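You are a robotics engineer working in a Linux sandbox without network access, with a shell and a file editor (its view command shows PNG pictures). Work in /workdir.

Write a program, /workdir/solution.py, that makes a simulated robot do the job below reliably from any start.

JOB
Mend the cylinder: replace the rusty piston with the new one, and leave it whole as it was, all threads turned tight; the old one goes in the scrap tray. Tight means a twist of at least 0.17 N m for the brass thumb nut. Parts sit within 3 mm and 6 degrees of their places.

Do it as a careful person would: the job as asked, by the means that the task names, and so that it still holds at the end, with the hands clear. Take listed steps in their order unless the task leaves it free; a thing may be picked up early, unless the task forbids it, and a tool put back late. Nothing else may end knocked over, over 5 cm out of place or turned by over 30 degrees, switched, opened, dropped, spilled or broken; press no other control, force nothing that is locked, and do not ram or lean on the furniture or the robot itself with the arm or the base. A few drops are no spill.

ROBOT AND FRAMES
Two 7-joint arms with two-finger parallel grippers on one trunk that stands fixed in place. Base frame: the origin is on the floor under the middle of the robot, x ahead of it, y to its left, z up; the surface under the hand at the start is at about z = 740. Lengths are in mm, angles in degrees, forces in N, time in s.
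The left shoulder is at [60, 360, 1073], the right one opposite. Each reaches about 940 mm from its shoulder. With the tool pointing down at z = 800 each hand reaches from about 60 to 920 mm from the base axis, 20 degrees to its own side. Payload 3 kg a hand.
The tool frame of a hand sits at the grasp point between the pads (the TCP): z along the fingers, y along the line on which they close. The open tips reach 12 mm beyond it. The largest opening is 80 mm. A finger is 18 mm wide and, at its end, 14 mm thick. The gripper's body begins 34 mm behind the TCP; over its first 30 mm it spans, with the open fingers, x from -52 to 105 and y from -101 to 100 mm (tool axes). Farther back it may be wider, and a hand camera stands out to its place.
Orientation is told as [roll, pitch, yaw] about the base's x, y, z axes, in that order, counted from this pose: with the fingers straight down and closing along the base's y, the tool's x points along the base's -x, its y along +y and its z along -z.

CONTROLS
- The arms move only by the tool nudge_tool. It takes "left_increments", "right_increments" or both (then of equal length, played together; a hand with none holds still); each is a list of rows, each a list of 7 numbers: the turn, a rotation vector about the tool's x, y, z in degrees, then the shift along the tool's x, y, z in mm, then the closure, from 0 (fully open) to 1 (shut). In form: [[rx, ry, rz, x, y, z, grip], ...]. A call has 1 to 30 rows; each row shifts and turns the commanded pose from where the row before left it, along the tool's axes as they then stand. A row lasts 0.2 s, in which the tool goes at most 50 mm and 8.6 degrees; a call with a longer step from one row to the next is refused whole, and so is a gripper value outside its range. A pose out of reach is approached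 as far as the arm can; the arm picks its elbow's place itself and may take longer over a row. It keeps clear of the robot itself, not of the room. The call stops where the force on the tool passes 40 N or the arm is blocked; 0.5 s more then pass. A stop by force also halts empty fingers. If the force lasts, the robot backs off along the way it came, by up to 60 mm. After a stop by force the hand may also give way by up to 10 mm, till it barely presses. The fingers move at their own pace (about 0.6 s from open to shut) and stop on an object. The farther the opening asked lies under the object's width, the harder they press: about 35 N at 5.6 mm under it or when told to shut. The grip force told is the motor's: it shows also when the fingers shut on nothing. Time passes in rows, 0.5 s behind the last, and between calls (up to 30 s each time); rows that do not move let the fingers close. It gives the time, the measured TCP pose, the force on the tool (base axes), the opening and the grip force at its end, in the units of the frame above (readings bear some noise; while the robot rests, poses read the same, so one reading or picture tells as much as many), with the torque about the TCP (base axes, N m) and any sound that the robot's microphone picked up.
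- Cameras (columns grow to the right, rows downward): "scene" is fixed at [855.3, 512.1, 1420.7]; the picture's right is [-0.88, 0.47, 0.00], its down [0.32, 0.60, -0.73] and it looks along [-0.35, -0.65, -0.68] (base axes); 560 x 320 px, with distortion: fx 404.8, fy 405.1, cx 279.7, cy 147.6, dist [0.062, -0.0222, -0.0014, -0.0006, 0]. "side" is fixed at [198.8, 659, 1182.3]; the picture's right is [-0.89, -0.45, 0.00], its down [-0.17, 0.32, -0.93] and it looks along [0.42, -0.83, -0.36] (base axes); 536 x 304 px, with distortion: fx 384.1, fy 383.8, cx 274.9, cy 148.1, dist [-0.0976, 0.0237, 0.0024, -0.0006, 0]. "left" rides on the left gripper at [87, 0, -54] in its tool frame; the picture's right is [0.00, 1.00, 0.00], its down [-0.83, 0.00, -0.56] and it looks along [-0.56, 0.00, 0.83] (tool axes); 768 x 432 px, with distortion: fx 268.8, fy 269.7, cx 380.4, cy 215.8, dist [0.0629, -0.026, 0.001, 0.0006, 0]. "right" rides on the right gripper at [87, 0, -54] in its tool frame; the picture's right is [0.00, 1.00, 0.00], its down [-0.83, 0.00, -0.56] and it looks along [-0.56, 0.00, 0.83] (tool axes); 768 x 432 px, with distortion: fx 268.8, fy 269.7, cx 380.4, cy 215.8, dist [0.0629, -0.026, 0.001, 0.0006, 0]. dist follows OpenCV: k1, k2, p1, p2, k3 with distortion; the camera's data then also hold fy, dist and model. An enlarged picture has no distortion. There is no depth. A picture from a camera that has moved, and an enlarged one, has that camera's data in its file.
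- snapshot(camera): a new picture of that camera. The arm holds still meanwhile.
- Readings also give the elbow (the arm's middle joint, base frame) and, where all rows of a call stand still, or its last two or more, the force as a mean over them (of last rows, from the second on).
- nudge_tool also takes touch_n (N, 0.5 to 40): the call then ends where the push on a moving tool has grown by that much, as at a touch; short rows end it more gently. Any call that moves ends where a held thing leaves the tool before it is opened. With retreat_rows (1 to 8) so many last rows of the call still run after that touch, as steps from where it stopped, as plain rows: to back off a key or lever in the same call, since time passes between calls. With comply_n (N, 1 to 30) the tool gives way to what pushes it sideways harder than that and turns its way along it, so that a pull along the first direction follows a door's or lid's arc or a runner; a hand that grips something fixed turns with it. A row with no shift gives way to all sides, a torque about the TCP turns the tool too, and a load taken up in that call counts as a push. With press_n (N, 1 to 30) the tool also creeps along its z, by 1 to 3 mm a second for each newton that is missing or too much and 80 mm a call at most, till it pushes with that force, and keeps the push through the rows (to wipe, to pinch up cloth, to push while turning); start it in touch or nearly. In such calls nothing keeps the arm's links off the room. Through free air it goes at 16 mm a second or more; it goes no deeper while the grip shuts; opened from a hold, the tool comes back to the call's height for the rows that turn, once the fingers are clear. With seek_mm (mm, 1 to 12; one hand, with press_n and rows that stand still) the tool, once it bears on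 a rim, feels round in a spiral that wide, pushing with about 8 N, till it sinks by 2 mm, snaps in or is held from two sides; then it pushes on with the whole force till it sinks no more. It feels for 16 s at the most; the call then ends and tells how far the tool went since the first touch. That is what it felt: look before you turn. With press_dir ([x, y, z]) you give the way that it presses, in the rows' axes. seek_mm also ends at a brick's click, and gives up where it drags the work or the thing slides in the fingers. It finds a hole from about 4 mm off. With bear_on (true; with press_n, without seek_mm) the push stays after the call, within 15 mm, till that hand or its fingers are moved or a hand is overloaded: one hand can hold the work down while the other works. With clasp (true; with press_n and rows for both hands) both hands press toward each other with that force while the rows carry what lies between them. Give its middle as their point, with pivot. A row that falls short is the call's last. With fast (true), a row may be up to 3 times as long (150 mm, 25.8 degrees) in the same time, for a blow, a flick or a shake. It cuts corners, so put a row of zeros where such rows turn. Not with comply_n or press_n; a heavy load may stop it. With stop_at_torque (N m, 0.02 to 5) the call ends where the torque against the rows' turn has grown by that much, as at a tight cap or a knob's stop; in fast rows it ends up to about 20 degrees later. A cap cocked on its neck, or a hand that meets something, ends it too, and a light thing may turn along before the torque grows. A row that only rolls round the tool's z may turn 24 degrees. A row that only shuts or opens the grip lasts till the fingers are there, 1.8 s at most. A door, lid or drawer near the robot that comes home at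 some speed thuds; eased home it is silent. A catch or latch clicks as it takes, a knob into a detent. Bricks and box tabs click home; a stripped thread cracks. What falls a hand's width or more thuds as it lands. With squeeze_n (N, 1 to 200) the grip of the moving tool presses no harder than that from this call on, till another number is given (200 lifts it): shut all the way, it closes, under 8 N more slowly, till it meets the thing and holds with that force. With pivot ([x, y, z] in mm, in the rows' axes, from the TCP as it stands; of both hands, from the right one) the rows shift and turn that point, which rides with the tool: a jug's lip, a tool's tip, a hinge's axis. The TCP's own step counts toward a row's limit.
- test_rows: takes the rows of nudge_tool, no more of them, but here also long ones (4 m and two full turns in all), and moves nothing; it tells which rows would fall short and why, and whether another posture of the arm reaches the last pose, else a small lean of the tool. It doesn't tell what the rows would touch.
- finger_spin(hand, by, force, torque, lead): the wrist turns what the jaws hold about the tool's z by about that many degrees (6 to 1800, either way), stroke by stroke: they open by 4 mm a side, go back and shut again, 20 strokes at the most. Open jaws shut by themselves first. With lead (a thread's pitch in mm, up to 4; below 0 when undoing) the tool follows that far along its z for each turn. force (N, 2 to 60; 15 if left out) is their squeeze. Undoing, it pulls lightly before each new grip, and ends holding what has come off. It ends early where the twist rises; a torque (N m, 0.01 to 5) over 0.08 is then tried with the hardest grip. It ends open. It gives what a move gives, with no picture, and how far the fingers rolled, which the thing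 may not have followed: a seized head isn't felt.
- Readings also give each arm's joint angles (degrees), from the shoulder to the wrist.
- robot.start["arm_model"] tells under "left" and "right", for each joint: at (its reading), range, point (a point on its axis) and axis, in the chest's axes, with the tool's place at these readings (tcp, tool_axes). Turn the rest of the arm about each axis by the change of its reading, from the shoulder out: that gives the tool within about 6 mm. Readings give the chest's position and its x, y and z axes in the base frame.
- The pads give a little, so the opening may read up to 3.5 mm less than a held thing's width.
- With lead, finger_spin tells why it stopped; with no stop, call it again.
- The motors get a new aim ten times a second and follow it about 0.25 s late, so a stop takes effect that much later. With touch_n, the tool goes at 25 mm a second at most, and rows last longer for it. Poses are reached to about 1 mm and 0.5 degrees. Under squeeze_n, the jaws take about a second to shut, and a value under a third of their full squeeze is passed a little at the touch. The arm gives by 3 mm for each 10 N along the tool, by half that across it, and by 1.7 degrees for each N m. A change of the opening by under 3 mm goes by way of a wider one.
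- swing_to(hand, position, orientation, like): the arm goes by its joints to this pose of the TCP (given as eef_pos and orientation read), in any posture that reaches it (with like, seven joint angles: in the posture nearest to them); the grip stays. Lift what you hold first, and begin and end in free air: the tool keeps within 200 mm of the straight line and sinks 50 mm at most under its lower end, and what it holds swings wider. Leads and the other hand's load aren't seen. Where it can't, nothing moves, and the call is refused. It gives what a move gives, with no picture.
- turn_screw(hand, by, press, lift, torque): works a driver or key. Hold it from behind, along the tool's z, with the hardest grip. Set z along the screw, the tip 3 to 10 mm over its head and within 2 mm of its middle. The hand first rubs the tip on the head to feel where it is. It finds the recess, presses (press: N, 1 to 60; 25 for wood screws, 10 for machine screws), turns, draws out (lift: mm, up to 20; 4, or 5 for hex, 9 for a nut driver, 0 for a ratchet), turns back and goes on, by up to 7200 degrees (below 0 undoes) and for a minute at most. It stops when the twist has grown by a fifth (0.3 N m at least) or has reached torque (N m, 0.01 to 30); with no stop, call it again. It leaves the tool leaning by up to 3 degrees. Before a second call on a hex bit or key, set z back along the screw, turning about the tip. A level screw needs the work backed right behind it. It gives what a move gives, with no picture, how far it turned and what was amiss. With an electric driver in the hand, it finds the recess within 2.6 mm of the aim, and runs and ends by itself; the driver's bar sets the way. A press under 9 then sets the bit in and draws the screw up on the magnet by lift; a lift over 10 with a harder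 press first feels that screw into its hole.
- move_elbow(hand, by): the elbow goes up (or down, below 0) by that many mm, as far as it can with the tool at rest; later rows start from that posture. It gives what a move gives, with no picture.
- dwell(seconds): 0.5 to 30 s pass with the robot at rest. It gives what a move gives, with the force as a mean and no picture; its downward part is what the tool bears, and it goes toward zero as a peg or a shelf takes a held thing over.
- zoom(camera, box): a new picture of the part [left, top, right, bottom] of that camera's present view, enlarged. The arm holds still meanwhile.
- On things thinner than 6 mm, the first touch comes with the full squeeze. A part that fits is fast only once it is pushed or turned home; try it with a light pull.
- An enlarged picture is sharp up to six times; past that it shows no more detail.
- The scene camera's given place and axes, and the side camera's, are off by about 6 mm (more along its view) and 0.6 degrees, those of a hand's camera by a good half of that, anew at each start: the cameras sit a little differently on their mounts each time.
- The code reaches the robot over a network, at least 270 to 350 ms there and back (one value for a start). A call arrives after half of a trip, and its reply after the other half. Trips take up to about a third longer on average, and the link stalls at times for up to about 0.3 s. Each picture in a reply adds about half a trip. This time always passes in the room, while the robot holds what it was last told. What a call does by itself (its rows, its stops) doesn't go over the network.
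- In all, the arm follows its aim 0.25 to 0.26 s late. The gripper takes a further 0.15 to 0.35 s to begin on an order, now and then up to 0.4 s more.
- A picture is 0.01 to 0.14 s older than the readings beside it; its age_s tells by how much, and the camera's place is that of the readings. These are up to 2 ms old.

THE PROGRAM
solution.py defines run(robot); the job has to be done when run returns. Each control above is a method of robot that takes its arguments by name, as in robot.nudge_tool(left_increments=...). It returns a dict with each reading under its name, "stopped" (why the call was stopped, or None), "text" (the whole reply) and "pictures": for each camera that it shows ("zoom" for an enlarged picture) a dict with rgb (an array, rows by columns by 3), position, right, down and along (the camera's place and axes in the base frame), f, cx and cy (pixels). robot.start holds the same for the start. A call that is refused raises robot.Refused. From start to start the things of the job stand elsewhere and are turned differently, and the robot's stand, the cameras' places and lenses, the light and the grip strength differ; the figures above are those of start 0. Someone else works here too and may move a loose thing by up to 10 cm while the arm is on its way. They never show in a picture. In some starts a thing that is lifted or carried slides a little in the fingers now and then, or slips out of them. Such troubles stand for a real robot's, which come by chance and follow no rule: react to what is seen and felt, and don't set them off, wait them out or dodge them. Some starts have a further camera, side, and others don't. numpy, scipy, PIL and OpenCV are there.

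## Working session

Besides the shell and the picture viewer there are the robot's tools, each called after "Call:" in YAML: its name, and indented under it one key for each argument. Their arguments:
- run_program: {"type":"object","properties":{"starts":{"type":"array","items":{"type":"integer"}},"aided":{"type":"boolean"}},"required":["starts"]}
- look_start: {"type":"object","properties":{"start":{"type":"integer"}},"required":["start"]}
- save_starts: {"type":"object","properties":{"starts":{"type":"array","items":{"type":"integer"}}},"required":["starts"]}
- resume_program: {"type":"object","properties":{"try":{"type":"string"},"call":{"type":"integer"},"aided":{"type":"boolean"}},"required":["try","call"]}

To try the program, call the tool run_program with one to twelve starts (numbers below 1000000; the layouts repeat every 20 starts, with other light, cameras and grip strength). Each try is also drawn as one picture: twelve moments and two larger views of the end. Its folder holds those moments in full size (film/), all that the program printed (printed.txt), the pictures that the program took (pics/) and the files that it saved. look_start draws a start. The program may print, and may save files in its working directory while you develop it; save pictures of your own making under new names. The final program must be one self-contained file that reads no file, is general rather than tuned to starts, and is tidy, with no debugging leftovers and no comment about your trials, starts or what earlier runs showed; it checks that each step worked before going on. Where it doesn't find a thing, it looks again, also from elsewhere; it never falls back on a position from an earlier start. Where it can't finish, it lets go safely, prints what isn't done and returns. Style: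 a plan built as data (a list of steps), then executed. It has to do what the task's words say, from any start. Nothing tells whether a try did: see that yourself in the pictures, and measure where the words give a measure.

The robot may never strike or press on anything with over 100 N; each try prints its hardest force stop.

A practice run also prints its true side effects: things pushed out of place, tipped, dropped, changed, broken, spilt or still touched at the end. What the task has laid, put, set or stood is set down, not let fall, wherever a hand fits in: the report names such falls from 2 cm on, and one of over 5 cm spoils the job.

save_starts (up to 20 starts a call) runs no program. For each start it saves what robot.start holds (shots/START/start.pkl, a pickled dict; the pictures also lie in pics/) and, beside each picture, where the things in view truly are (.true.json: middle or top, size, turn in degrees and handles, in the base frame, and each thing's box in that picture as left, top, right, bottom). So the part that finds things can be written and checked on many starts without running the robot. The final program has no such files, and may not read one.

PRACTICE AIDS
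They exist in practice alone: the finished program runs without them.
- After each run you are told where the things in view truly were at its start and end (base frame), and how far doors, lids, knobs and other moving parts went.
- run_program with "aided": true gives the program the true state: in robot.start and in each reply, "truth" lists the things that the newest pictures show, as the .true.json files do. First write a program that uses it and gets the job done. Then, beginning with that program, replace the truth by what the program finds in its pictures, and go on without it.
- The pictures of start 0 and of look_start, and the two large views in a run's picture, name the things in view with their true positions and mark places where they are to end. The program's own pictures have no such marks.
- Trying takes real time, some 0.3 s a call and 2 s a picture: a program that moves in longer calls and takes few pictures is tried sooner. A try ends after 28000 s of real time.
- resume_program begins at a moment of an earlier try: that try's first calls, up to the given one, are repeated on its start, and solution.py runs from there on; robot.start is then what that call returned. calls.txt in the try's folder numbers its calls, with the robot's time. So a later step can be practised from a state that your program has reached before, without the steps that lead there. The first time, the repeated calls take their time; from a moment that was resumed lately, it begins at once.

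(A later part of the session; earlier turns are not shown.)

```bash
cd /workdir && cat src/p3.py src/p4.py
```

```text
# ---------------------------------------------------------------- an arm

FINGER_LENGTH, BODY_BEHIND = 12.0, 34.0     # from the TCP
HAND_RADIUS = 146.0                         # swept by the gripper's body as it rolls
WRIST_BEHIND, WRIST_ASIDE, WRIST_REACH = 207.0, 88.0, 700.0
ROLL_MIDDLE, ROLL_STROKE = -45.0, 288.0     # of the last joint
OVER_THINGS = 1010.0


def hand_boxes(opening, closing_to=None):
    """Wrist, body, camera and fingers as boxes in the tool's frame, by their lowest and highest corners."""
    inner = (closing_to or opening) / 2
    boxes = [[(-65, -65, -260), (65, 65, -150)], [(-52, -101, -150), (52, 101, -44)],
             [(-33, -94, -44), (33, 94, -BODY_BEHIND)], [(52, -32, -120), (98, 32, -48)]]
    for half, thick, back, front in ((9.5, 15, -12, FINGER_LENGTH), (14, 32, -BODY_BEHIND, -12)):
        boxes += [[(-half, inner, back), (half, opening / 2 + thick, front)],
                  [(-half, -opening / 2 - thick, back), (half, -inner, front)]]
    return np.array(boxes)


def corners_of(boxes):
    return np.array([list(product(*box.T)) for box in boxes])


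def gap_to(boxes, points):
    """The smallest gap between boxes and points."""
    points = points[:, None]
    return np.maximum(boxes[:, 0] - points, points - boxes[:, 1]).max(2).min()


class Arm:
    """One arm with its gripper and hand camera."""

    def __init__(self, robot, name):
        self.robot, self.name = robot, name
        self.side = 1 if name == "right" else -1
        start = robot.start
        self.shoulder = np.add(start["chest position"], start["arm_model"][name]["point"][1])
        self.rest = tool_pose((350, -480 * self.side, 1100), 0)
        self.read(start)
        self.closure = 1 - min(self.opening, 80.0) / 80
        picture = start["pictures"][name]
        self.lens, self.gains = Lens(picture), white_balance(picture, np.ones(3))
        self.mounts = [inverse(self.pose) @ camera_pose(picture)]
        self.correction = np.eye(4)     # of the camera's given pose
        self.load = None

    def read(self, reply):
        def reading(key):
            return reply[f"{self.name}_{key}"]
        self.pose = frame(reading("eef_pos"))
        self.pose[:3, :3] = Rotation.from_euler("xyz", reading("orientation"), degrees=True).as_matrix()
        self.pose = self.pose @ FINGERS_DOWN
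        self.force = np.array(reply.get(f"{self.name}_mean force", reading("ft_force")))
        self.twist = -self.pose[:3, 2] @ reading("wrist_torque")    # against a clockwise roll
        self.opening = reading("opening")
        self.roll = reading("joint angles")[6]

    @property
    def mount(self):
        """The camera's given pose in the tool's frame, averaged over all looks."""
        return np.mean(self.mounts, axis=0)

    def look(self, points=None, margin=10.0):
        """A view through the hand camera, enlarged round these points if any are given."""
        if points is None:
            picture = self.robot.snapshot(camera=self.name)["pictures"][self.name]
            self.gains = white_balance(picture, self.gains)
        else:
            local = apply(inverse(self.pose @ self.mount @ self.correction), points)
            pixels = self.lens.pixels(local)
            border = margin * self.lens.focal[0] / max(local[:, 2].min(), 50.0)
            low = np.clip(pixels.min(0) - border, 0, self.lens.size - 40)
            high = np.clip(pixels.max(0) + border, low + 38, self.lens.size - 1)
            picture = self.robot.zoom(camera=self.name, box=[int(v) for v in (*low, *high)])["pictures"]["zoom"]
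        view = View(picture, self.gains, self.correction)
        self.mounts.append(inverse(self.pose) @ view.given)
        self.pose[:3, 3] = apply(view.given, inverse(self.mount)[:3, 3])
        return view

    # ---- reach

    def bearing(self, point):
        offset = point - self.shoulder
        return np.degrees(np.arctan2(offset[..., 1], offset[..., 0]))

    def middle_yaw(self, tool):
        """The yaw at which the last joint is in the middle of its range, for a tool at this place and lean."""
        wrist = tool[..., :3, 3] - WRIST_BEHIND * tool[..., :3, 2]
        forearm = (wrist - self.shoulder) * (1, 1, 0)
        forearm = forearm / np.linalg.norm(forearm, axis=-1, keepdims=True) - (0, 0, 0.6)
        x, y, _ = along_axes(tool, np.cross(forearm, tool[..., :3, 2]))
        return nearest_angle(tool_yaw(tool) + np.degrees(np.arctan2(x, y)), self.bearing(wrist)) - self.side * ROLL_MIDDLE

    def yaw(self):
        """The tool's yaw, counted on through whole turns as the last joint has it."""
        return nearest_angle(tool_yaw(self.pose), self.middle_yaw(self.pose) - self.side * (self.roll - ROLL_MIDDLE))

    def roll_room(self, way):
        """How far the tool can still roll clockwise (way 1) or the other way (-1)."""
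        return ROLL_STROKE / 2 + way * (self.yaw() - self.middle_yaw(self.pose))

    def overreach(self, tool):
        """By how many mm a pose lies beyond comfortable reach."""
        x, y, z = along_axes(tool, self.shoulder - tool[..., :3, 3])
        return np.hypot(z + WRIST_BEHIND, np.hypot(x, y) - WRIST_ASIDE) - WRIST_REACH

    def strain(self, tool, wound=False):
        """How ill a pose suits the arm; `wound` asks for room to roll clockwise."""
        roll, overreach = nearest_angle(tool_yaw(tool) - self.middle_yaw(tool), 0), self.overreach(tool)
        best_roll = ROLL_STROKE / 2 if wound else self.side * ROLL_MIDDLE
        return np.where((overreach > 0) | (abs(roll) > ROLL_STROKE / 2 + 6 - 0.6 * lean_of(tool)), np.inf,
                        abs(roll - best_roll) / 120 + np.maximum(0, overreach + 50) / 40)

    # ---- moving

    def row(self, turn=(0, 0, 0), shift=(0, 0, 0)):
        return [*map(float, turn), *map(float, shift), float(self.closure)]

    def jaw_rows(self, opening):
        self.closure = 1 - opening / 80
        return [self.row()]

    def roll_rows(self, angle, step=24.0):
        count = int(np.ceil(abs(angle) / step))
        return [self.row(turn=(0, 0, angle / count)) for _ in range(count)]

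    def rows_through(self, targets, step):
        """Rows for straight moves from pose to pose; a wide turn goes the way that the last joint allows."""
        poses, first = [self.pose], self.yaw()
        for target in targets:
            here = poses[-1]
            last = nearest_angle(tool_yaw(target), first)
            if abs(last - first) > 5:
                last = nearest_angle(last, self.middle_yaw(target))
            lean = frame(turn=(0, 0, -first)) @ here
            change = turn_of(inverse(lean) @ frame(turn=(0, 0, -last)) @ target)
            angle = abs(last - first) + np.linalg.norm(change)
            count = max(1, int(np.ceil(max(apart(here, target) / step, angle / 8))))
            for share in np.arange(1, count + 1) / count:
                pose = frame(turn=(0, 0, first + share * (last - first))) @ lean @ frame(turn=share * change)
                pose[:3, 3] = here[:3, 3] + share * (target[:3, 3] - here[:3, 3])
                poses.append(pose)
            poses += poses[-1:] * (target is not targets[-1])
            first = last
        steps = [inverse(a) @ b for a, b in zip(poses, poses[1:])]
        return [self.row(turn_of(s), s[:3, 3]) for s in steps]

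    def play(self, rows, **options):
        """Run rows; gives the reason if they were stopped. Notices a lost load."""
        stopped = None
        for first in range(0, len(rows), 30):
            reply = self.robot.nudge_tool(**{f"{self.name}_increments": rows[first:first + 30]}, **options)
            self.read(reply)
            stopped = reply["stopped"]
            if self.load:
                self.load.thing.pose = self.pose @ self.load.grip
                if self.opening < self.load.hold.width - 4 or "left the tool" in (stopped or ""):
                    self.lose_load()
            if stopped:
                break
        return stopped

    def lose_load(self):
        lost, self.load = self.load.thing, None
        lost.sure = False
        raise Setback(f"the {lost.name} slipped out of the fingers")

    def set_jaws(self, opening, **options):
        self.play(self.jaw_rows(opening), **options)

    def move(self, *targets, step=35.0):
        """Move through free air."""
        stopped = self.play(self.rows_through(targets, step))
        if stopped or apart(self.pose, targets[-1]) > 12 or turned(self.pose, targets[-1]) > 8:
            raise Setback(f"the {self.name} arm did not get where it was going")

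    def creep(self, target, force=6.0, step=5.0):
        """Move slowly until something is touched; gives whether it was."""
        return bool(self.play(self.rows_through([target], step), touch_n=force))

    def approach(self, target):
        """Creep to a pose where nothing should be in the way, and take out most of the error that is left."""
        for share in (1.0, 0.7, 0.7):
            error = target[:3, 3] - self.pose[:3, 3]
            if np.linalg.norm(error * (1, 1, 0.6)) < 1.0 and turned(self.pose, target) < 1.0:
                break
            if self.creep(frame((share - 1) * error) @ target):
                if apart(self.pose, target) > 3:
                    raise Setback(f"something is in the way of the {self.name} hand")
                break

    def rise(self, height):
        if self.pose[2, 3] < height - 3:
            self.move(raised(self.pose, height - self.pose[2, 3]), step=20.0)

    def go_to_rest(self):
        if apart(self.pose, self.rest) > 20:
            self.move(raised(self.pose, max(0, OVER_THINGS - self.pose[2, 3])), self.rest)


# ---------------------------------------------------------------- the bench

CELL = 4.0
GRID_X, GRID_Y = np.arange(200, 1050, CELL), np.arange(-750, 750, CELL)
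GRID = np.stack(np.meshgrid(GRID_X, GRID_Y, [MAT_LEVEL], indexing="ij"), axis=-1)[:, :, 0]


def columns(points):
    """Points with more below them, down to the table: what a hand meets on its way down."""
    return np.concatenate([points[points[:, 2] - drop > TABLE_LEVEL] - (0, 0, drop) for drop in range(0, 140, 20)])


class Bench:
    """What is known of the things on the table."""

    def __init__(self):
        self.nuts = [Thing(name, NUT, frame((side * STUD_OFFSET, 0, NUT_SEAT)), STUD_TOP - NUT_SEAT, True)
                     for name, side in (("first nut", -1), ("second nut", 1))]
        self.cover = Thing("cover", COVER, frame((0, 0, COVER_SEAT)), ROD_TOP - COVER_SEAT, True)
        self.tray = Thing("scrap tray", TRAY)
        self.things = {thing.name: thing for thing in (
            *self.nuts, self.cover, self.tray,
            Thing("rusty piston", RUSTY_PISTON, frame((0, 0, PISTON_SEAT)), BARREL_TOP - PISTON_SEAT, True),
            Thing("new piston", NEW_PISTON, frame((0, 0, PISTON_SEAT)), BARREL_TOP - PISTON_SEAT))}
        self.cylinder = None
        self.mat_seen = np.zeros(GRID.shape[:2], np.uint8)
        self.mat, self.mat_half = None, None    # its x points away from the robot
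        self.leaflet, self.leaflet_seen = None, 100.0   # its foot runs along y; the best view showed so much of it

    def pose_of(self, thing):
        return raised(self.cylinder @ thing.seat, thing.proud) if thing.fitted else thing.pose

    def others(self, thing):
        """The other things whose places are known, with their poses."""
        return [(other, self.pose_of(other)) for other in self.things.values()
                if other is not thing and self.pose_of(other) is not None]

    def look_alikes(self, thing):
        """The outlines of the other things of the same colour, a little widened."""
        return [apply(pose, 1.12 * (other.kind.hull - other.kind.middle) + other.kind.middle)
                for other, pose in self.others(thing)
                if other.kind.colour == thing.kind.colour and (other.fitted or other.sure)]

    def patch_of(self, view, thing, pose, within):
        return view.patch_of(thing.kind, pose, within, self.look_alikes(thing))

    def beyond_mat(self, points):
        return (abs(apply(inverse(self.mat), points)[..., :2]) - self.mat_half).max(-1)

    def in_tray(self, point, margin=0.0):
        return bool(np.all(abs(apply(inverse(self.tray.pose), point)[:2]) < TRAY_HALF - margin))

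    # ---- taking in views

    def take_in(self, view):
        """Bring everything up to date from a wide view; gives the loose things that it shows."""
        self.note_mat(view)
        self.note_cylinder(view, 4.0)
        if self.mat is None or self.cylinder is None:
            return []
        self.note_leaflet(view)
        return [thing for thing in self.things.values() if not thing.fitted and self.note_thing(view, thing)]

    def note_mat(self, view):
        bare = view.sample(view.mask("mat"), GRID, 0.0) > 0.5
        self.mat_seen |= cv2.morphologyEx(bare.astype(np.uint8), cv2.MORPH_OPEN, np.ones((7, 7), np.uint8))
        count, labels, stats, _ = cv2.connectedComponentsWithStats(self.mat_seen)
        pieces = [i for i in range(1, count) if stats[i, cv2.CC_STAT_AREA] * CELL ** 2 > 10000]
        if pieces:
            points = GRID[np.isin(labels, pieces)][:, :2]
            middle, _, angle = cv2.minAreaRect(points.astype(np.float32))
            self.mat = upright((*middle, MAT_LEVEL), nearest_angle(angle, 0, 90))
            self.mat_half = abs((points - middle) @ self.mat[:2, :2]).max(0)

    def note_leaflet(self, view):
        """Look behind the mat for the straight line where bare table gives way to paper."""
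        gaps, alongs = np.arange(0, 220, 3.0), np.arange(-400, 400, 8.0)
        points = np.stack(np.meshgrid(gaps, alongs, [0.0], indexing="ij"), axis=-1)[:, :, 0]
        masks = [view.mask(colour) for colour in ("wood", "metal")]
        for yaw in np.arange(-15, 16, 1.5):
            edge = self.mat @ upright((self.mat_half[0], 0, TABLE_LEVEL - MAT_LEVEL), yaw)
            wood, paper = (view.sample(mask, apply(edge, points), 0.0) for mask in masks)
            lengths = 8.0 * (wood[:-3] * paper[3:]).sum(1)
            if lengths.max() > self.leaflet_seen:
                self.leaflet, self.leaflet_seen = edge @ frame((gaps[lengths.argmax()], 0, 0)), lengths.max()

    def note_cylinder(self, view, tolerance):
        """Check the cylinder's place by its base plate and follow it if it has moved; gives whether it was seen."""
        def fit(guess):
            cover = guess @ self.cover.seat if self.cover.fitted else self.cover.pose
            return fit_plate(view, BASE_PLATE, guess, apply(cover, COVER.skin))

        pose = None if self.cylinder is None else fit(self.cylinder)
        if pose is None:
            pose, score = search_plate(view, BASE_PLATE, MAT_LEVEL, GRID_X, GRID_Y)
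            pose = fit(pose) if score > 0.5 else None
        if pose is None:
            return False
        if self.cylinder is None:
            self.cylinder = pose
        before = self.cylinder
        yaw = nearest_angle(yaw_of(pose), yaw_of(before), 180)
        moved = max(apart(upright(pose[:3, 3], yaw) @ nut.seat, before @ nut.seat) for nut in self.nuts)
        share = 0.0 if moved < tolerance else 0.5 if moved < 3 else 1.0
        self.cylinder = upright(before[:3, 3] + share * (pose - before)[:3, 3],
                                yaw_of(before) + share * (yaw - yaw_of(before)))
        return True

    def note_thing(self, view, thing):
        """Follow a loose thing to the nearest patch that could be it; gives whether there is one."""
        kind, before = thing.kind, thing.pose
        if before is not None and self.patch_of(view, thing, before, 8.0):
            return True
        found = [(pose, patch) for pose, patch in view.sightings(kind, self.look_alikes(thing))
                 if self.beyond_mat(pose[:3, 3]) < 70]
        if kind is TRAY:
            fits = [fit_outline(kind, [(view, patch)], pose @ upright((0, 0, 0), yaw), (50, 50, 0, 0, 0, 90), 1.0)
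                    for pose, patch in found for yaw in (0, 60, 120)]
            poses = [pose for pose, miss in sorted(fits, key=lambda fit: fit[1]) if miss < 8]
        elif before is None:
            poses = sorted((pose for pose, _ in found), key=lambda pose: self.beyond_mat(pose[:3, 3]))
        else:
            poses = [upright(pose[:3, 3], yaw_of(before)) for pose, _ in found if apart(pose, before) < 130]
            poses.sort(key=lambda pose: apart(pose, before))
        if poses:
            thing.pose, thing.sure = poses[0], kind is TRAY
        return bool(poses)

    def candidates(self, thing, views):
        """Points where the last view and an earlier one agree on a patch that could be the thing; likeliest first."""
        kind, points = thing.kind, []
        *earlier, last = [[(view, patch) for patch in view.patches(kind.colour, view.at_height((0, 0), MAT_LEVEL),
                                                                   self.look_alikes(thing))] for view in views]
        for pair in product(sum(earlier, []), last):
            if apart(pair[0][0].pose, pair[1][0].pose) > 50:
                point = crossing(pair)
                matches = [view.match(patch, kind, frame(point - kind.middle)) for view, patch in pair]
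                beyond = self.beyond_mat(point)
                if (all(distance < 3 + kind.middle[2] / 4 and 0.2 < share < 2.5 for distance, share in matches)
                        and beyond < 200 and TABLE_LEVEL - 10 < point[2] < MAT_LEVEL + (170 if beyond < 0 else 45)):
                    points.append(point)
        if thing.pose is None:
            return sorted(points, key=self.beyond_mat)
        return sorted(points, key=lambda point: np.linalg.norm((point - thing.pose[:3, 3])[:2]))

    def settle(self, thing, pose):
        """Record a measured pose, made exact where the thing stands level or sits on the cylinder."""
        offset = (inverse(self.cylinder @ thing.seat) @ pose)[:3, 3]
        thing.pose, thing.sure = pose, True
        if tilt_of(pose) < 10 and np.hypot(*offset[:2]) < 4 and offset[2] < thing.entry:
            thing.fitted, thing.proud = True, max(offset[2], 0.0)
        elif tilt_of(pose) < 5:
            levels = (TABLE_LEVEL, MAT_LEVEL + TRAY_FLOOR * self.in_tray(pose[:3, 3]), MAT_LEVEL + BASE_PLATE[2])
            level = next((level for level in levels if abs(level + 0.7 - pose[2, 3]) < 2.2), pose[2, 3])
            thing.pose = upright((*pose[:2, 3], level), yaw_of(pose))

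    def stands_on_mat(self, thing):
        return not thing.fitted and thing.sure and tilt_of(thing.pose) < 0.1 and abs(thing.pose[2, 3] - MAT_LEVEL) < 0.1

    # ---- room for the hand

    def before_leaflet(self, points):
        """How far points are, along the table, from where the leaflet may lean."""
        gap = self.mat_half[0] + LEAFLET_GAP - apply(inverse(self.mat), points)[..., 0]
        if self.leaflet is not None:
            gap = np.maximum(gap, -apply(inverse(self.leaflet), points)[..., 0])
        return gap + (points[..., 2] - TABLE_LEVEL) * np.tan(LEAFLET_SLOPE)

    def free_height(self, pose, depth):
        """The height from which a hand that hangs this deep under its TCP can go and turn anywhere near a place."""
        over_cylinder = MAT_LEVEL + ROD_TOP + 18 + depth
        gap = self.before_leaflet(np.array([*pose[:2, 3], over_cylinder + BODY_BEHIND])) - HAND_RADIUS - 10
        return over_cylinder + np.clip(-gap / np.tan(LEAFLET_SLOPE), 0, max(0, LEAFLET_TOP - over_cylinder - 15))

    def obstacles(self, but):
        """Points on the cylinder and on all things but one."""
        return np.concatenate([apply(self.cylinder, CYLINDER_SKIN),
                               *(apply(pose, other.kind.skin) for other, pose in self.others(but))])

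    def leeway(self, tools, load):
        """For each tool pose, the gap between the open hand and the leaflet; 0 where it would meet the table."""
        corners = np.einsum("tij,bcj->tbci", tools[:, :3, :3], corners_of(hand_boxes(load.hold.opening)))
        corners += tools[:, None, None, :3, 3]
        levels = np.where(self.beyond_mat(corners).min(2) < 6, MAT_LEVEL, TABLE_LEVEL)
        return self.before_leaflet(corners).min((1, 2)) * ((corners[..., 2].min(2) - levels).min(1) > 2)

    def parking(self, thing, arms):
        """Poses on bare mat for a thing: roomy, near the cylinder, on its own side of it and in reach of both arms."""
        radius = np.hypot(*thing.kind.skin[:, :2].T).max()
        spots = GRID[::5, ::5].reshape(-1, 3)
        room = np.minimum(CELL * cv2.distanceTransform(self.mat_seen, cv2.DIST_L2, 5)[::5, ::5].ravel(),
                          KDTree(self.obstacles(thing)[:, :2]).query(spots[:, :2])[0])
        spots, room = spots[room > radius + 8], room[room > radius + 8]
        far = np.max([np.linalg.norm((spots - arm.shoulder)[:, :2], axis=1) for arm in arms], axis=0)
        from_bore, from_seat = (np.linalg.norm((spots - pose[:3, 3])[:, :2], axis=1)
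                                for pose in (self.cylinder, self.cylinder @ thing.seat))
        score = (abs(from_bore - 180) + 0.8 * (from_seat - from_bore)
                 + 3 * np.maximum(0, radius + 45 - room) + 0.7 * np.maximum(0, far - 740))
        return [upright(spot) for spot in spots[np.argsort(score)[:40]]]


# ---------------------------------------------------------------- choosing hand, grip and place

HOVER = 55.0        # over a thing, for a last look at it
MOST_LEAN = 58.0
MEETING = (480.0, 0.0, 1050.0)     # the hands meet at this height, over bare mat near this point


def cheapest(options, work_out, enough):
    """The best (cost, result) from (cost, option) pairs, where work_out(option) gives a further cost and a result.

    The search ends once `enough` options have proved possible.
    """
    best = (np.inf, None)
    for cost, option in sorted(options, key=lambda pair: pair[0]):
        if cost >= best[0] or enough == 0:
            break
        more, result = work_out(option)
        enough -= bool(np.isfinite(more))
        if cost + more < best[0]:
            best = (cost + more, result)
    return best


def ways_to_hold(thing, holds, leans, exact=False):
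    """(cost, load) pairs, with the earlier holds the cheaper."""
    return [(0.5 * rank, Load(thing, hold, hold.grip(yaw, lean), exact))
            for (rank, hold), lean, yaw in product(enumerate(holds), leans, (0,) if thing.kind.is_round else (0, 180))]


class Planner:
    """Works out, for the bench as it is now, how a thing gets to a place."""

    def __init__(self, bench, arms, thing, tried):
        self.bench, self.arms, self.thing = bench, arms, thing
        self.tried = tried      # (arm, tool pose) pairs that did not work out
        self.obstacles = columns(bench.obstacles(thing))
        self.spots = bench.parking(thing, arms)
        self.takings = {}       # for each arm, the (cost, load) pairs with which it could take the thing over

    def goals(self, place):
        if place == "cylinder":
            return [self.bench.cylinder @ self.thing.seat]
        if place == "tray":
            floor = raised(self.bench.tray.pose, TRAY_FLOOR)
            return [floor] + [floor @ frame((-45 * side, 0, 19.5), (0, 90 * side, 0)) for side in (1, -1)]
        return self.spots

    def best_tool(self, arm, load, poses, any_turn, tips=(0,), wound=False):
        """The cost of the best tool pose that has the load at one of these poses, and that tool pose.

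        The load may be tipped about its y by any of the angles `tips`.
        """
        def crowding(option):
            tool, leeway = option
            boxes, back = hand_boxes(load.hold.opening), inverse(tool)
            room = min(leeway, gap_to(boxes, apply(back, self.obstacles)))
            if room < 1 or gap_to(boxes, apply(back, columns(apply(tool @ load.grip, self.thing.kind.skin)))) < 2:
                return np.inf, None
            again = sum(other is arm and apart(tool, pose) < 15 and turned(tool, pose) < 25 for other, pose in self.tried)
            return max(0, 25 - room) / 12 + 1.5 * again, tool

        turns = TURNS if any_turn else TURNS[:1]
        tipped = np.array([frame(turn=(0, tip, 0)) @ inverse(load.grip) for tip in tips])
        tools = np.array(poses)[:, None, None] @ turns[:, None] @ tipped
        costs = 0.05 * np.arange(len(poses))[:, None, None] + np.abs(tips) / 4 + lean_of(tools) / 10 + arm.strain(tools, wound)
        possible = np.isfinite(costs) & (lean_of(tools) < MOST_LEAN) & (arm.overreach(raised(tools, 2 * HOVER)) < 0)
        options = zip(tools[possible], self.bench.leeway(tools[possible], load))
        return cheapest([(cost, option) for cost, option in zip(costs[possible], options) if option[1] > 1], crowding, 30)

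    def delivery(self, arm, load, place):
        """The cost of bringing a load to a place, and the tool's pose there."""
        kind = self.thing.kind
        if place == "other hand":
            return self.meeting(arm, load)
        if place == "cylinder" and not load.exact:
            return np.inf, None
        return self.best_tool(arm, load, self.goals(place), kind.is_round or place == "mat",
                              (0, -12, 12) if place == "mat" and not load.exact else (0,), wound=kind is NUT and place == "cylinder")

    def meeting(self, giver, load):
        """The cost of passing a load on so that it can be stood on the mat; both tool poses and the new load."""
        kind, options = self.thing.kind, []
        taker = next(arm for arm in self.arms if arm is not giver)
        skin = np.concatenate([lattice(*box, 14.0) for box in hand_boxes(load.hold.opening, load.hold.width)])
        spot = raised(min(self.spots, key=lambda spot: apart(spot, frame(MEETING))), MEETING[2] - MAT_LEVEL)
        if taker not in self.takings:
            self.takings[taker] = [(cost + self.delivery(taker, taken, "mat")[0], taken)
                                   for cost, taken in ways_to_hold(self.thing, kind.holds, kind.leans)]
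        for (cost, taken), turn in product(self.takings[taker], TURNS if kind.is_round else TURNS[:1]):
            across = load.grip @ turn @ inverse(taken.grip)     # the taker's tool in the giver's frame
            if cost < np.inf and tilt_of(across) > 60:
                tools = spot @ frame(turn=(giver.side * tilt_of(across) / 2, 0, 0)) @ TURNS @ FINGERS_DOWN
                skews = np.linalg.norm(tools[:, :3, :3] @ across[:3, 2] - tools[:, :3, 2] * (1, -1, 1), axis=1)
                options += [(cost + 3 * skew + giver.strain(tool) + taker.strain(tool @ across), (tool, tool @ across, taken))
                            for tool, skew in zip(tools, skews) if skew < 0.25]

        def crowding(option):
            tool, other, taken = option
            points = apply(inverse(other) @ tool, skin)
            room = min(gap_to(hand_boxes(taken.hold.opening, taken.hold.width), points + (0, 0, back))
                       for back in (0, 20, 40))
            return max(0, 20 - room) / 6 if room > 2 else np.inf, option
        return cheapest(options, crowding, 30)

    def pick(self, place, at_work):
        """The arm, load and tool pose with which the thing is best started on its way to a place, or None."""
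        thing, kind, pose = self.thing, self.thing.kind, self.bench.pose_of(self.thing)
        plain = ways_to_hold(thing, kind.holds[:1], kind.leans, exact=True) if tilt_of(pose) < 0.1 else []
        if thing.fitted and kind is NUT:
            pose = raised(pose, THREAD_LENGTH - thing.proud)
        loose = [] if thing.fitted else ways_to_hold(thing, kind.holds, range(-180, 180, 5))
        for ways in (plain, loose):
            options = []
            for arm, (cost, load) in product(self.arms, ways):
                taking, tool = self.best_tool(arm, load, [pose], kind.is_round)
                options.append((cost + taking + (arm is not at_work), (arm, load, tool)))
            for to in (place, "mat") + ("other hand",) * (ways is loose):
                _, choice = cheapest(options, lambda option: (self.delivery(*option[:2], to)[0], option), 10)
                if choice:
                    return choice
        return None
```

```bash
cd /workdir && cat src/p5.py
```

```text
# ---------------------------------------------------------------- the work

LOOKOUTS = ((420, 0, 1100), (420, 260, 1080), (420, -260, 1080), (560, 120, 1030), (560, -140, 1030), (300, 0, 1100))
CALIBRATION_VIEWS = ((0, 1000, 0), (0, 940, 110), (-65, 915, 0), (65, 915, 0), (0, 940, -110))  # turn, height, aside
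TURNING_SQUEEZE, FULL_SQUEEZE = 25.0, 200.0
SNUG_TWIST, TIGHT_TWIST = 0.15, 0.27
OVER_BUSH = MAT_LEVEL + 115.5   # the lowest TCP at which fingers that turn a nut pass over the cover's bush
SHORT_OF_SEAT = 50.0            # by this angle a nut is left until its fellow is down too
MOST_STROKES = 16


class Job:
    """The skills. Each starts from whatever state things are in, so it can be tried again."""

    def __init__(self, robot):
        self.arms = [Arm(robot, name) for name in ("left", "right")]
        self.arm = None     # the one at work; the other rests out of its way
        self.bench = Bench()
        self.tried = []     # the arms and tool poses that the present step has tried

    @property
    def load(self):
        return self.arm.load if self.arm else None

    def planner(self, thing):
        return Planner(self.bench, self.arms, thing, self.tried)

    # ---- getting about

    def use(self, arm):
        for other in self.arms:
            if other is not arm:
                other.go_to_rest()
        self.arm = arm

    def use_nearest(self, point):
        """Keep the arm at work if it has a load or reaches a point with ease, else take the nearer one."""
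        tool = tool_pose(point, 0)
        if not self.load and (self.arm is None or self.arm.overreach(tool) > -30):
            self.use(min(self.arms, key=lambda arm: arm.overreach(tool)))

    def free_height(self, tool):
        points = corners_of(hand_boxes(self.arm.opening)).reshape(-1, 3)
        if self.load:
            points = np.r_[points, apply(self.load.grip, self.load.thing.kind.skin)]
        return self.bench.free_height(tool, -(points @ tool[2, :3]).min())

    def travel(self, target):
        """Go up, across over everything, and down to a pose."""
        ends = (self.arm.pose, target)
        height = max(map(self.free_height, ends))
        self.arm.move(*[raised(pose, height - pose[2, 3]) for pose in ends if pose[2, 3] < height - 2], target)

    def go_to_see(self, point, turn, height, aside=0.0):
        """Go where the camera looks at a point, or as near to there as the arm reaches."""
        arm = self.arm
        tool = tool_pose((0, 0, height), arm.bearing(point) + turn)
        for _ in range(2):
            camera = tool @ arm.mount
            aim = camera[:3, 3] + camera[:3, 2] * (point[2] - camera[2, 3]) / camera[2, 2]
            tool[:2, 3] += (point - aim + aside * tool[:3, 1])[:2]
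            tool[2, 3] = max(height, self.free_height(tool))
        while arm.overreach(tool) > 0:
            tool[:2, 3] += 0.01 * (arm.shoulder - tool[:3, 3])[:2]
        self.travel(tool)

    # ---- looking

    def wide_views(self, near=None):
        """Views from one place after another, first round a pose if one is given."""
        for turn in (-40, 40, 0) if near is not None else ():
            point = np.array([*near[:2, 3], MAT_LEVEL])
            self.use_nearest(point)
            self.go_to_see(point, turn, OVER_THINGS)
            yield self.arm.look()
        for position in LOOKOUTS:
            self.use_nearest(position)
            self.arm.rise(OVER_THINGS)
            self.arm.move(tool_pose(position, 0))
            yield self.arm.look()

    def survey(self):
        """Look round until the cylinder and the tray have been seen."""
        if not any(self.bench.tray in self.bench.take_in(view) for view in self.wide_views()):
            raise Setback("the cylinder and the tray are not both in sight")

    def overview(self):
        """Look over the whole mat; gives the loose things in sight."""
        self.go_to_see(self.bench.cylinder[:3, 3], 0, OVER_THINGS)
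        return self.bench.take_in(self.arm.look())

    def find(self, thing):
        """Search for a loose thing and measure how it stands or lies."""
        views, ruled_out = [], []
        for view in self.wide_views(thing.pose):
            views.append(view)
            self.bench.note_leaflet(view)
            for point in self.bench.candidates(thing, views):
                if all(np.linalg.norm(point - other) > 20 for other in ruled_out):
                    pose = self.examine(thing, point)
                    if pose is not None:
                        return self.bench.settle(thing, pose)
                    ruled_out.append(point)
        raise Setback(f"the {thing.name} is nowhere to be seen")

    def examine(self, thing, point):
        """The thing's pose from three close views of a point; None if it is not there."""
        kind, seen = thing.kind, []
        radius = np.linalg.norm(kind.skin - kind.middle, axis=1).max()
        self.use_nearest(point)
        for turn in (-50, 0, 50):
            self.go_to_see(point, turn, point[2] + 120)
            view = self.arm.look(point + lathe((0.8 * radius, 0)), 22.0)
            patch = self.bench.patch_of(view, thing, frame(point - kind.middle), 20.0)
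            seen += [(view, patch)] * (patch is not None)
        return measure(kind, seen, thing.pose) if len(seen) >= 2 else None

    def locate(self, thing):
        """From just over a thing's place, make sure that it is there and measure it once more."""
        bench, kind = self.bench, thing.kind
        if thing.fitted:
            return self.locate_cylinder()
        view = self.arm.look(apply(thing.pose, kind.skin if kind is COVER else kind.hull), 18.0)
        patch = bench.patch_of(view, thing, thing.pose, 12.0)
        pose, miss = (fit_outline(kind, [(view, patch)], thing.pose, (20, 20, 0, 0, 0, 0), axes=np.eye(4))
                      if patch else (None, np.inf))
        if miss > (0.7 if tilt_of(thing.pose) < 0.1 else 1.5):
            thing.sure = False
            raise Setback(f"the {thing.name} is not as it was last seen")
        plate = fit_plate(view, COVER_PLATE, pose) if kind is COVER and bench.stands_on_mat(thing) else None
        thing.pose = pose if plate is None else upright(pose[:3, 3], yaw_of(plate))

    def locate_cylinder(self):
        """Make sure of the cylinder's place by its base plate, or else by the bush of the cover on it."""
        bench, before, cover = self.bench, self.bench.cylinder, self.bench.cover
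        view = self.arm.look(apply(before, slab(*BASE_PLATE[:2], (BASE_PLATE[2], ROD_TOP - 30))), 12.0)
        seen = bench.note_cylinder(view, 1.0) or cover.fitted and bench.patch_of(view, cover, bench.pose_of(cover), 2.5)
        if not seen or apart(before, bench.cylinder) > 10:
            raise Setback("the cylinder is not where it was last seen")

    def see_grip(self):
        """The load's pose in the tool's frame, as the camera makes it out."""
        arm, load, kind = self.arm, self.load, self.load.thing.kind
        view = arm.look(apply(arm.pose @ load.seen, kind.hull), 18.0)
        tool = view.given @ inverse(arm.mount)
        patch = self.bench.patch_of(view, load.thing, tool @ load.seen, 30.0)
        for spread in ((0.5, 0.5, 2, 0, 1.5, 0), (3, 0.5, 10, 0, 20, 0)) if patch else ():
            pose, miss = fit_outline(kind, [(view, patch)], tool @ load.seen, spread, axes=tool)
            if miss < 0.5:
                return inverse(tool) @ pose
        load.exact = False
        raise Setback(f"the {load.thing.name} does not sit in the fingers as it should")

    def check_grip(self):
        """Allow for it if the load has slid in the fingers."""
        load = self.load
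        if not load.exact or load.thing.kind is RUSTY_PISTON:
            return
        seen = self.see_grip()
        slide = inverse(load.seen) @ seen
        before, now = (apply(inverse(self.arm.mount) @ grip, load.thing.kind.middle) for grip in (load.seen, seen))
        if np.linalg.norm(np.cross(before, now)) / np.linalg.norm(now) < 0.7 and turned(load.seen, seen) < 3:
            return
        load.exact = apart(load.seen, seen) < 8 and turned(load.seen, seen) < 8
        load.grip, load.seen = load.grip @ slide, seen
        if not load.exact:
            raise Setback(f"the {load.thing.name} slid in the fingers")

    # ---- handling

    def take(self, thing, place):
        """Get a thing into a hand that can bring it to a place, by way of the mat if need be."""
        for _ in range(3):
            in_sight = self.overview()
            if not self.load:
                if not thing.fitted and not (thing.sure and thing in in_sight):
                    self.find(thing)
                self.pick_up(thing, place)
            planner = self.planner(thing)
            if planner.delivery(self.arm, self.load, place)[1] is not None:
                return
            if planner.delivery(self.arm, self.load, "mat")[1] is None:
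                self.hand_over()
            if place == "mat":
                return
            self.set_down("mat")
        raise Setback(f"no hand can bring the {thing.name} to the {place}")

    def reach_for(self, thing, hold, tool):
        """Bring the open jaws round a thing."""
        arm, before = self.arm, self.bench.pose_of(thing)
        self.tried.append((arm, tool))
        if abs(arm.opening - hold.opening) > 1.5:
            arm.set_jaws(hold.opening)
        self.travel(raised(tool, HOVER))
        self.locate(thing)
        arm.approach(self.bench.pose_of(thing) @ inverse(before) @ tool)

    def pick_up(self, thing, place):
        choice = self.planner(thing).pick(place, self.arm)
        if choice is None:
            thing.sure = False
            raise Setback(f"no hand can get at the {thing.name}")
        arm, load, tool = choice
        self.use(arm)
        self.reach_for(thing, load.hold, tool)
        if thing.fitted and thing.kind is NUT:
            self.unscrew(thing)
        else:
            arm.set_jaws(0, squeeze_n=FULL_SQUEEZE)
            self.check_width(thing, load.hold)
            load.grip[[0, 2], 3] = (inverse(arm.pose) @ self.bench.pose_of(thing))[[0, 2], 3]
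        was_fitted = thing.fitted
        arm.load, load.seen = load, load.grip
        thing.pose, thing.fitted, thing.sure = arm.pose @ load.grip, False, True
        clear = raised(arm.pose, thing.entry + 6 - thing.proud) if was_fitted else raised(withdrawn(arm.pose, 7), 2)
        if arm.creep(clear, 9.0, 3.0):
            arm.play([arm.row()])
            self.let_go()
            thing.fitted, thing.sure = was_fitted, False
            raise Setback(f"the {thing.name} does not come away")
        thing.proud = 0.0
        if load.exact and thing.kind is not RUSTY_PISTON:
            load.seen = self.see_grip()

    def check_width(self, thing, hold):
        if abs(self.arm.opening - hold.width) > 2.5:
            thing.sure = False
            raise Setback(f"the fingers missed the {thing.name}")

    def let_go(self):
        load, self.arm.load = self.load, None
        self.arm.set_jaws(load.hold.opening)

    def hand_over(self):
        """Pass the load to the other hand, in a grip with which it can be stood on the mat."""
        giver, load = self.arm, self.load
        _, meeting = self.planner(load.thing).meeting(giver, load)
        if meeting is None:
            raise Setback(f"the hands cannot pass on the {load.thing.name}")
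        tool, other, taken = meeting
        taker = next(arm for arm in self.arms if arm is not giver)
        outposts = {arm: frame((0, -60 * arm.side, 0)) @ withdrawn(pose, 170) for arm, pose in ((giver, tool), (taker, other))}
        standing = {arm: tool_pose(pose[:3, 3], tool_yaw(pose)) for arm, pose in outposts.items()}
        self.travel(standing[giver])
        try:
            taker.set_jaws(taken.hold.opening)
            taker.move(standing[taker], outposts[taker])
            giver.move(outposts[giver], tool)
            other = giver.pose @ inverse(tool) @ other
            taker.move(withdrawn(other, 45))
            taker.approach(other)
            taker.set_jaws(0, squeeze_n=FULL_SQUEEZE)
            if abs(taker.opening - taken.hold.width) > 2.5:
                raise Setback(f"the {taker.name} hand missed the {load.thing.name}")
            self.let_go()
            self.arm, taker.load = taker, taken
        finally:
            for arm in sorted(self.arms, key=lambda arm: arm.load is not None):
                if not arm.load:
                    arm.set_jaws(max(load.hold.opening, taken.hold.opening))
                arm.move(withdrawn(arm.pose, 45), outposts[arm], standing[arm])
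            self.use(self.arm)

    def carry(self, place, height):
        """Bring the load's foot to this height over a place; gives the pose that it is to have there."""
        load = self.load
        _, tool = self.planner(load.thing).delivery(self.arm, load, place)
        if tool is None:
            raise Setback(f"the {self.arm.name} hand cannot bring the {load.thing.name} to the {place}")
        self.tried.append((self.arm, tool))
        self.travel(raised(tool, height - apply(tool @ load.grip, load.thing.kind.skin)[:, 2].min()))
        return tool @ load.grip

    def set_down(self, place):
        """Put the load down on the mat or in the tray."""
        arm, load, thing, bench = self.arm, self.load, self.load.thing, self.bench
        goal = self.carry(place, MAT_LEVEL + HOVER)
        if place == "tray" and not (bench.note_thing(arm.look(), bench.tray)
                                    and bench.in_tray(apply(goal, (0, 0, 45)), 40)):
            raise Setback("the tray is not where it was last seen")
        self.check_grip()
        tool, slack = goal @ inverse(load.grip), 6 if load.exact and place == "mat" else 15
        touched = arm.creep(raised(tool, slack), 4.0, 4.0) or arm.creep(raised(tool, -slack - 3), 3.0, 1.5)
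        if not touched or arm.pose[2, 3] - tool[2, 3] > slack:
            load.exact = False
            raise Setback(f"the {thing.name} did not touch down where it should")
        self.let_go()
        if load.exact and place == "mat":
            thing.pose = upright((*thing.pose[:2, 3], MAT_LEVEL), yaw_of(thing.pose))
        thing.sure = load.exact
        arm.rise(arm.pose[2, 3] + HOVER)

    def insert(self):
        """Lower the load into its place on the cylinder; a nut comes to rest on the start of its thread."""
        arm, load, thing, bench = self.arm, self.load, self.load.thing, self.bench
        seat = inverse(bench.cylinder) @ self.carry("cylinder", MAT_LEVEL + ROD_TOP + 18)
        self.locate_cylinder()
        self.check_grip()
        proud = THREAD_LENGTH if thing.kind is NUT else 0.0
        tool = bench.cylinder @ seat @ inverse(load.grip)
        arm.approach(raised(tool, thing.entry + 4))
        arm.creep(raised(arm.pose, tool[2, 3] + proud - 4 - arm.pose[2, 3]), 5.0, 1.5)
        for _ in range(2):
            if arm.pose[2, 3] > tool[2, 3] + proud + 2.5:
                arm.play([arm.row()] * 3, press_n=8.0, seek_mm=4.0, press_dir=(-arm.pose[2, :3]).tolist())
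        if arm.pose[2, 3] > tool[2, 3] + proud + 2.5:
            arm.creep(raised(arm.pose, tool[2, 3] + thing.entry + 10 - arm.pose[2, 3]), 15.0)
            raise Setback(f"the {thing.name} does not go into its place")
        thing.fitted, thing.proud, arm.load = True, proud, None

    # ---- turning a nut

    def over_nut(self, nut, yaw):
        x, y, z = apply(self.bench.pose_of(nut), NUT.hull.max(0) * (0, 0, 1))
        return tool_pose((x, y, max(z, OVER_BUSH)), yaw)

    def wind_up(self, nut, way, sink=0.0):
        """Open the jaws, roll back for a new stroke and centre on the nut."""
        arm = self.arm
        arm.play([arm.row(shift=(0, 0, sink))] + arm.jaw_rows(NUT.holds[0].opening)
                 + arm.roll_rows(-way * arm.roll_room(-way)))
        arm.approach(self.over_nut(nut, tool_yaw(arm.pose)))

    def turn(self, nut, angle, pace, squeeze, then=(), **options):
        """Grip a nut and turn it clockwise by an angle; gives how far the hand went and whether it was stopped."""
        arm, before = self.arm, self.arm.yaw()
        gripping = arm.jaw_rows(0) if arm.closure < 1 else []
        stopped = arm.play(gripping + arm.roll_rows(angle, pace) + [arm.row(shift=(0, 0, z)) for z in then],
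                           squeeze_n=squeeze, **options)
        self.check_width(nut, NUT.holds[0])
        angle = before - arm.yaw()
        nut.proud = min(THREAD_LENGTH, nut.proud - THREAD_PITCH * angle / 360)
        return angle, bool(stopped)

    def unscrew(self, nut):
        """Turn a nut back, stroke by stroke, until a light pull shows that it is free."""
        arm, pull = self.arm, 0.0
        for _ in range(MOST_STROKES):
            self.wind_up(nut, -1, pull)
            angle = arm.roll_room(-1)
            pull = 3.0 if nut.proud + THREAD_PITCH * angle / 360 > THREAD_LENGTH else 0.0
            self.turn(nut, -angle, 24.0, TURNING_SQUEEZE, then=(-pull, 0, 0, 0) if pull else ())
            if pull and arm.force[2] > -2:
                arm.play([arm.row(shift=(0, 0, -1.5))] + [arm.row()] * 3, squeeze_n=FULL_SQUEEZE)
                if arm.force[2] > -2:
                    return
        raise Setback(f"the {nut.name} does not come off")

    def screw_down(self, nut, angle, pace, squeeze):
        """Turn a nut down, stroke by stroke, by an angle or until it is snug; gives how far it went."""
        arm, done, snug = self.arm, 0.0, False
        while not snug and done < angle - 8:
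            if arm.roll_room(1) < 30:
                self.wind_up(nut, 1)
            stroke, snug = self.turn(nut, min(angle - done, arm.roll_room(1)), pace, squeeze, stop_at_torque=SNUG_TWIST)
            done += stroke
        return done

    def reach_for_nut(self, nut):
        """Bring the open jaws round a nut on its stud, with room to turn it either way."""
        self.use_nearest(self.bench.pose_of(nut)[:3, 3])
        self.reach_for(nut, NUT.holds[0], self.over_nut(nut, self.arm.middle_yaw(self.over_nut(nut, 0)) + 60))

    def leave_nut(self, nut):
        """Let go of a nut and look down on it; gives how far over its seat it is."""
        arm, pose = self.arm, self.bench.pose_of(nut)
        arm.set_jaws(NUT.holds[0].opening)
        arm.rise(arm.pose[2, 3] + HOVER)
        view = arm.look(apply(pose, NUT.hull), 14.0)
        patch = self.bench.patch_of(view, nut, pose, 10.0)
        if patch is None:
            raise Setback(f"the {nut.name} does not show on its stud")
        return nut.proud + fit_outline(NUT, [(view, patch)], pose, (0.2, 0.2, 10, 0, 0, 0))[0][2, 3] - pose[2, 3]

    # ---- the steps

    def calibrate(self):
        """Find how the hand cameras really sit, and the cylinder's exact place, from views of the two nuts."""
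        bench, seen, miss = self.bench, [], np.inf
        for arm in sorted(self.arms, key=lambda arm: arm is not self.arm):
            self.use(arm)
            for turn, height, aside in CALIBRATION_VIEWS:
                self.go_to_see(apply(bench.cylinder, (0, 0, NUT_SEAT + 10)), turn, height, aside)
                view = arm.look(np.concatenate([apply(bench.pose_of(nut), NUT.hull) for nut in bench.nuts]), 20.0)
                patches = [(view.patch_of(NUT, bench.pose_of(nut), 18.0), nut) for nut in bench.nuts]
                seen += [(arm.name, view, patch, nut) for patch, nut in patches if patch]
                if len(seen) >= 2:
                    corrections, bench.cylinder, miss = fit_cameras(seen, bench.cylinder)
                    for each in self.arms:
                        each.correction = corrections.get(each.name, np.eye(4))
        if len(seen) < 12 or miss > 0.35:
            for arm in self.arms:
                arm.correction = np.eye(4)
            self.overview()
            raise Setback("the views of the nuts do not agree")

    def find_spare(self, name):
        self.overview()
        self.find(self.bench.things[name])

    def set_aside(self, name):
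        thing = self.bench.things[name]
        if not (self.load or thing.fitted or thing.sure):
            self.find(thing)
        if self.load or not self.bench.stands_on_mat(thing):
            self.take(thing, "mat")
            self.set_down("mat")
            self.locate(thing) if thing.sure else self.find(thing)
        if thing.fitted or thing.pose[2, 3] > MAT_LEVEL + 30:
            raise Setback(f"the {name} is not on the mat")

    def scrap(self, name):
        bench, thing = self.bench, self.bench.things[name]
        if not (self.load or thing.fitted or thing.sure):
            self.find(thing)
        if self.load or not bench.in_tray(bench.pose_of(thing)[:3, 3]) or self.planner(thing).pick("tray", self.arm):
            self.take(thing, "tray")
            self.set_down("tray")
            self.find(thing)
        if thing.fitted or not bench.in_tray(thing.pose[:3, 3]):
            raise Setback(f"the {name} is not in the tray")

    def fit(self, name):
        thing = self.bench.things[name]
        self.take(thing, "cylinder")
        opening = self.load.hold.opening
        self.insert()
        self.arm.set_jaws(opening)
        self.arm.rise(self.free_height(self.arm.pose))

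    def screw_on(self, name):
        """Run a nut down to just short of the cover, which one nut alone would tilt."""
        nut = self.bench.things[name]
        self.take(nut, "cylinder")
        self.insert()
        self.screw_down(nut, 360 * THREAD_LENGTH / THREAD_PITCH - SHORT_OF_SEAT, 24.0, TURNING_SQUEEZE)
        proud = self.leave_nut(nut)
        if proud > 1.0:
            nut.proud = proud
            raise Setback(f"the {name} stopped short of the cover")

    def seat_cover(self):
        """Draw the cover down flat: one nut is eased back until the other meets it after a short turn."""
        first, second = self.bench.nuts
        for _ in range(4):
            self.reach_for_nut(first)
            self.screw_down(first, 720.0, 4.0, FULL_SQUEEZE)
            self.turn(first, -25.0, 8.0, FULL_SQUEEZE)
            self.leave_nut(first)
            self.reach_for_nut(second)
            angle = self.screw_down(second, 720.0, 4.0, FULL_SQUEEZE)
            self.leave_nut(second)
            if angle < 130:
                return
        raise Setback("the cover does not come down flat")

    def tighten(self, name):
        """Turn a nut on in small steps until it bears the full twist."""
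        nut, twists = self.bench.things[name], [0.0]
        self.reach_for_nut(nut)
        while np.mean(twists[-2:]) < TIGHT_TWIST and len(twists) < 45:
            self.turn(nut, 2.0, 2.0, FULL_SQUEEZE)
            twists.append(self.arm.twist)
        if abs(self.leave_nut(nut)) > 1.5 or np.mean(twists[-2:]) < TIGHT_TWIST:
            raise Setback(f"the {name} is not tight yet")

    def stand_clear(self):
        self.use(None)

    def recover(self):
        """After a setback: open fingers that hold nothing loose, and get up out of the way."""
        arm = self.arm
        if arm is None or self.bench.cylinder is None:
            return
        if not arm.load and arm.closure > 0.99:
            arm.set_jaws(min(80.0, arm.opening + 9))
        arm.rise(self.free_height(arm.pose))
        self.use(arm)

    def give_up(self):
        """Put down whatever is held and take the hands away."""
        for action in (self.recover, lambda: self.load and self.set_down("mat"), self.stand_clear):
            try:
                action()
            except Exception as trouble:
                print(f"While stopping: {trouble}")


@dataclass(frozen=True)
class Step:
    words: str
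    skill: callable
    subjects: tuple = ()


PLAN = [
    Step("find the cylinder and the tray", Job.survey),
    Step("calibrate the hand cameras", Job.calibrate),
    Step("find the new piston", Job.find_spare, ("new piston",)),
    Step("take off the first nut", Job.set_aside, ("first nut",)),
    Step("take off the second nut", Job.set_aside, ("second nut",)),
    Step("take off the cover", Job.set_aside, ("cover",)),
    Step("put the rusty piston in the tray", Job.scrap, ("rusty piston",)),
    Step("fit the new piston", Job.fit, ("new piston",)),
    Step("fit the cover", Job.fit, ("cover",)),
    Step("screw on the first nut", Job.screw_on, ("first nut",)),
    Step("screw on the second nut", Job.screw_on, ("second nut",)),
    Step("draw the cover down flat", Job.seat_cover),
    Step("tighten the first nut", Job.tighten, ("first nut",)),
    Step("tighten the second nut", Job.tighten, ("second nut",)),
    Step("take the hands away", Job.stand_clear),
]
ATTEMPTS = 8


def carry_out(job, step, refused):
    """Try a step until it works; gives whether it did."""
    job.tried.clear()
    for attempt in range(ATTEMPTS):
        try:
            if attempt:
                job.recover()
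            step.skill(job, *step.subjects)
            return True
        except (Setback, refused) as setback:
            print(f"Setback while trying to {step.words}: {setback}.")
    return False


def run(robot):
    job = Job(robot)
    for index, step in enumerate(PLAN):
        if not carry_out(job, step, robot.Refused):
            job.give_up()
            print("Not done: " + "; ".join(later.words for later in PLAN[index:]) + ".")
            return
    print("The cylinder is mended.")
```

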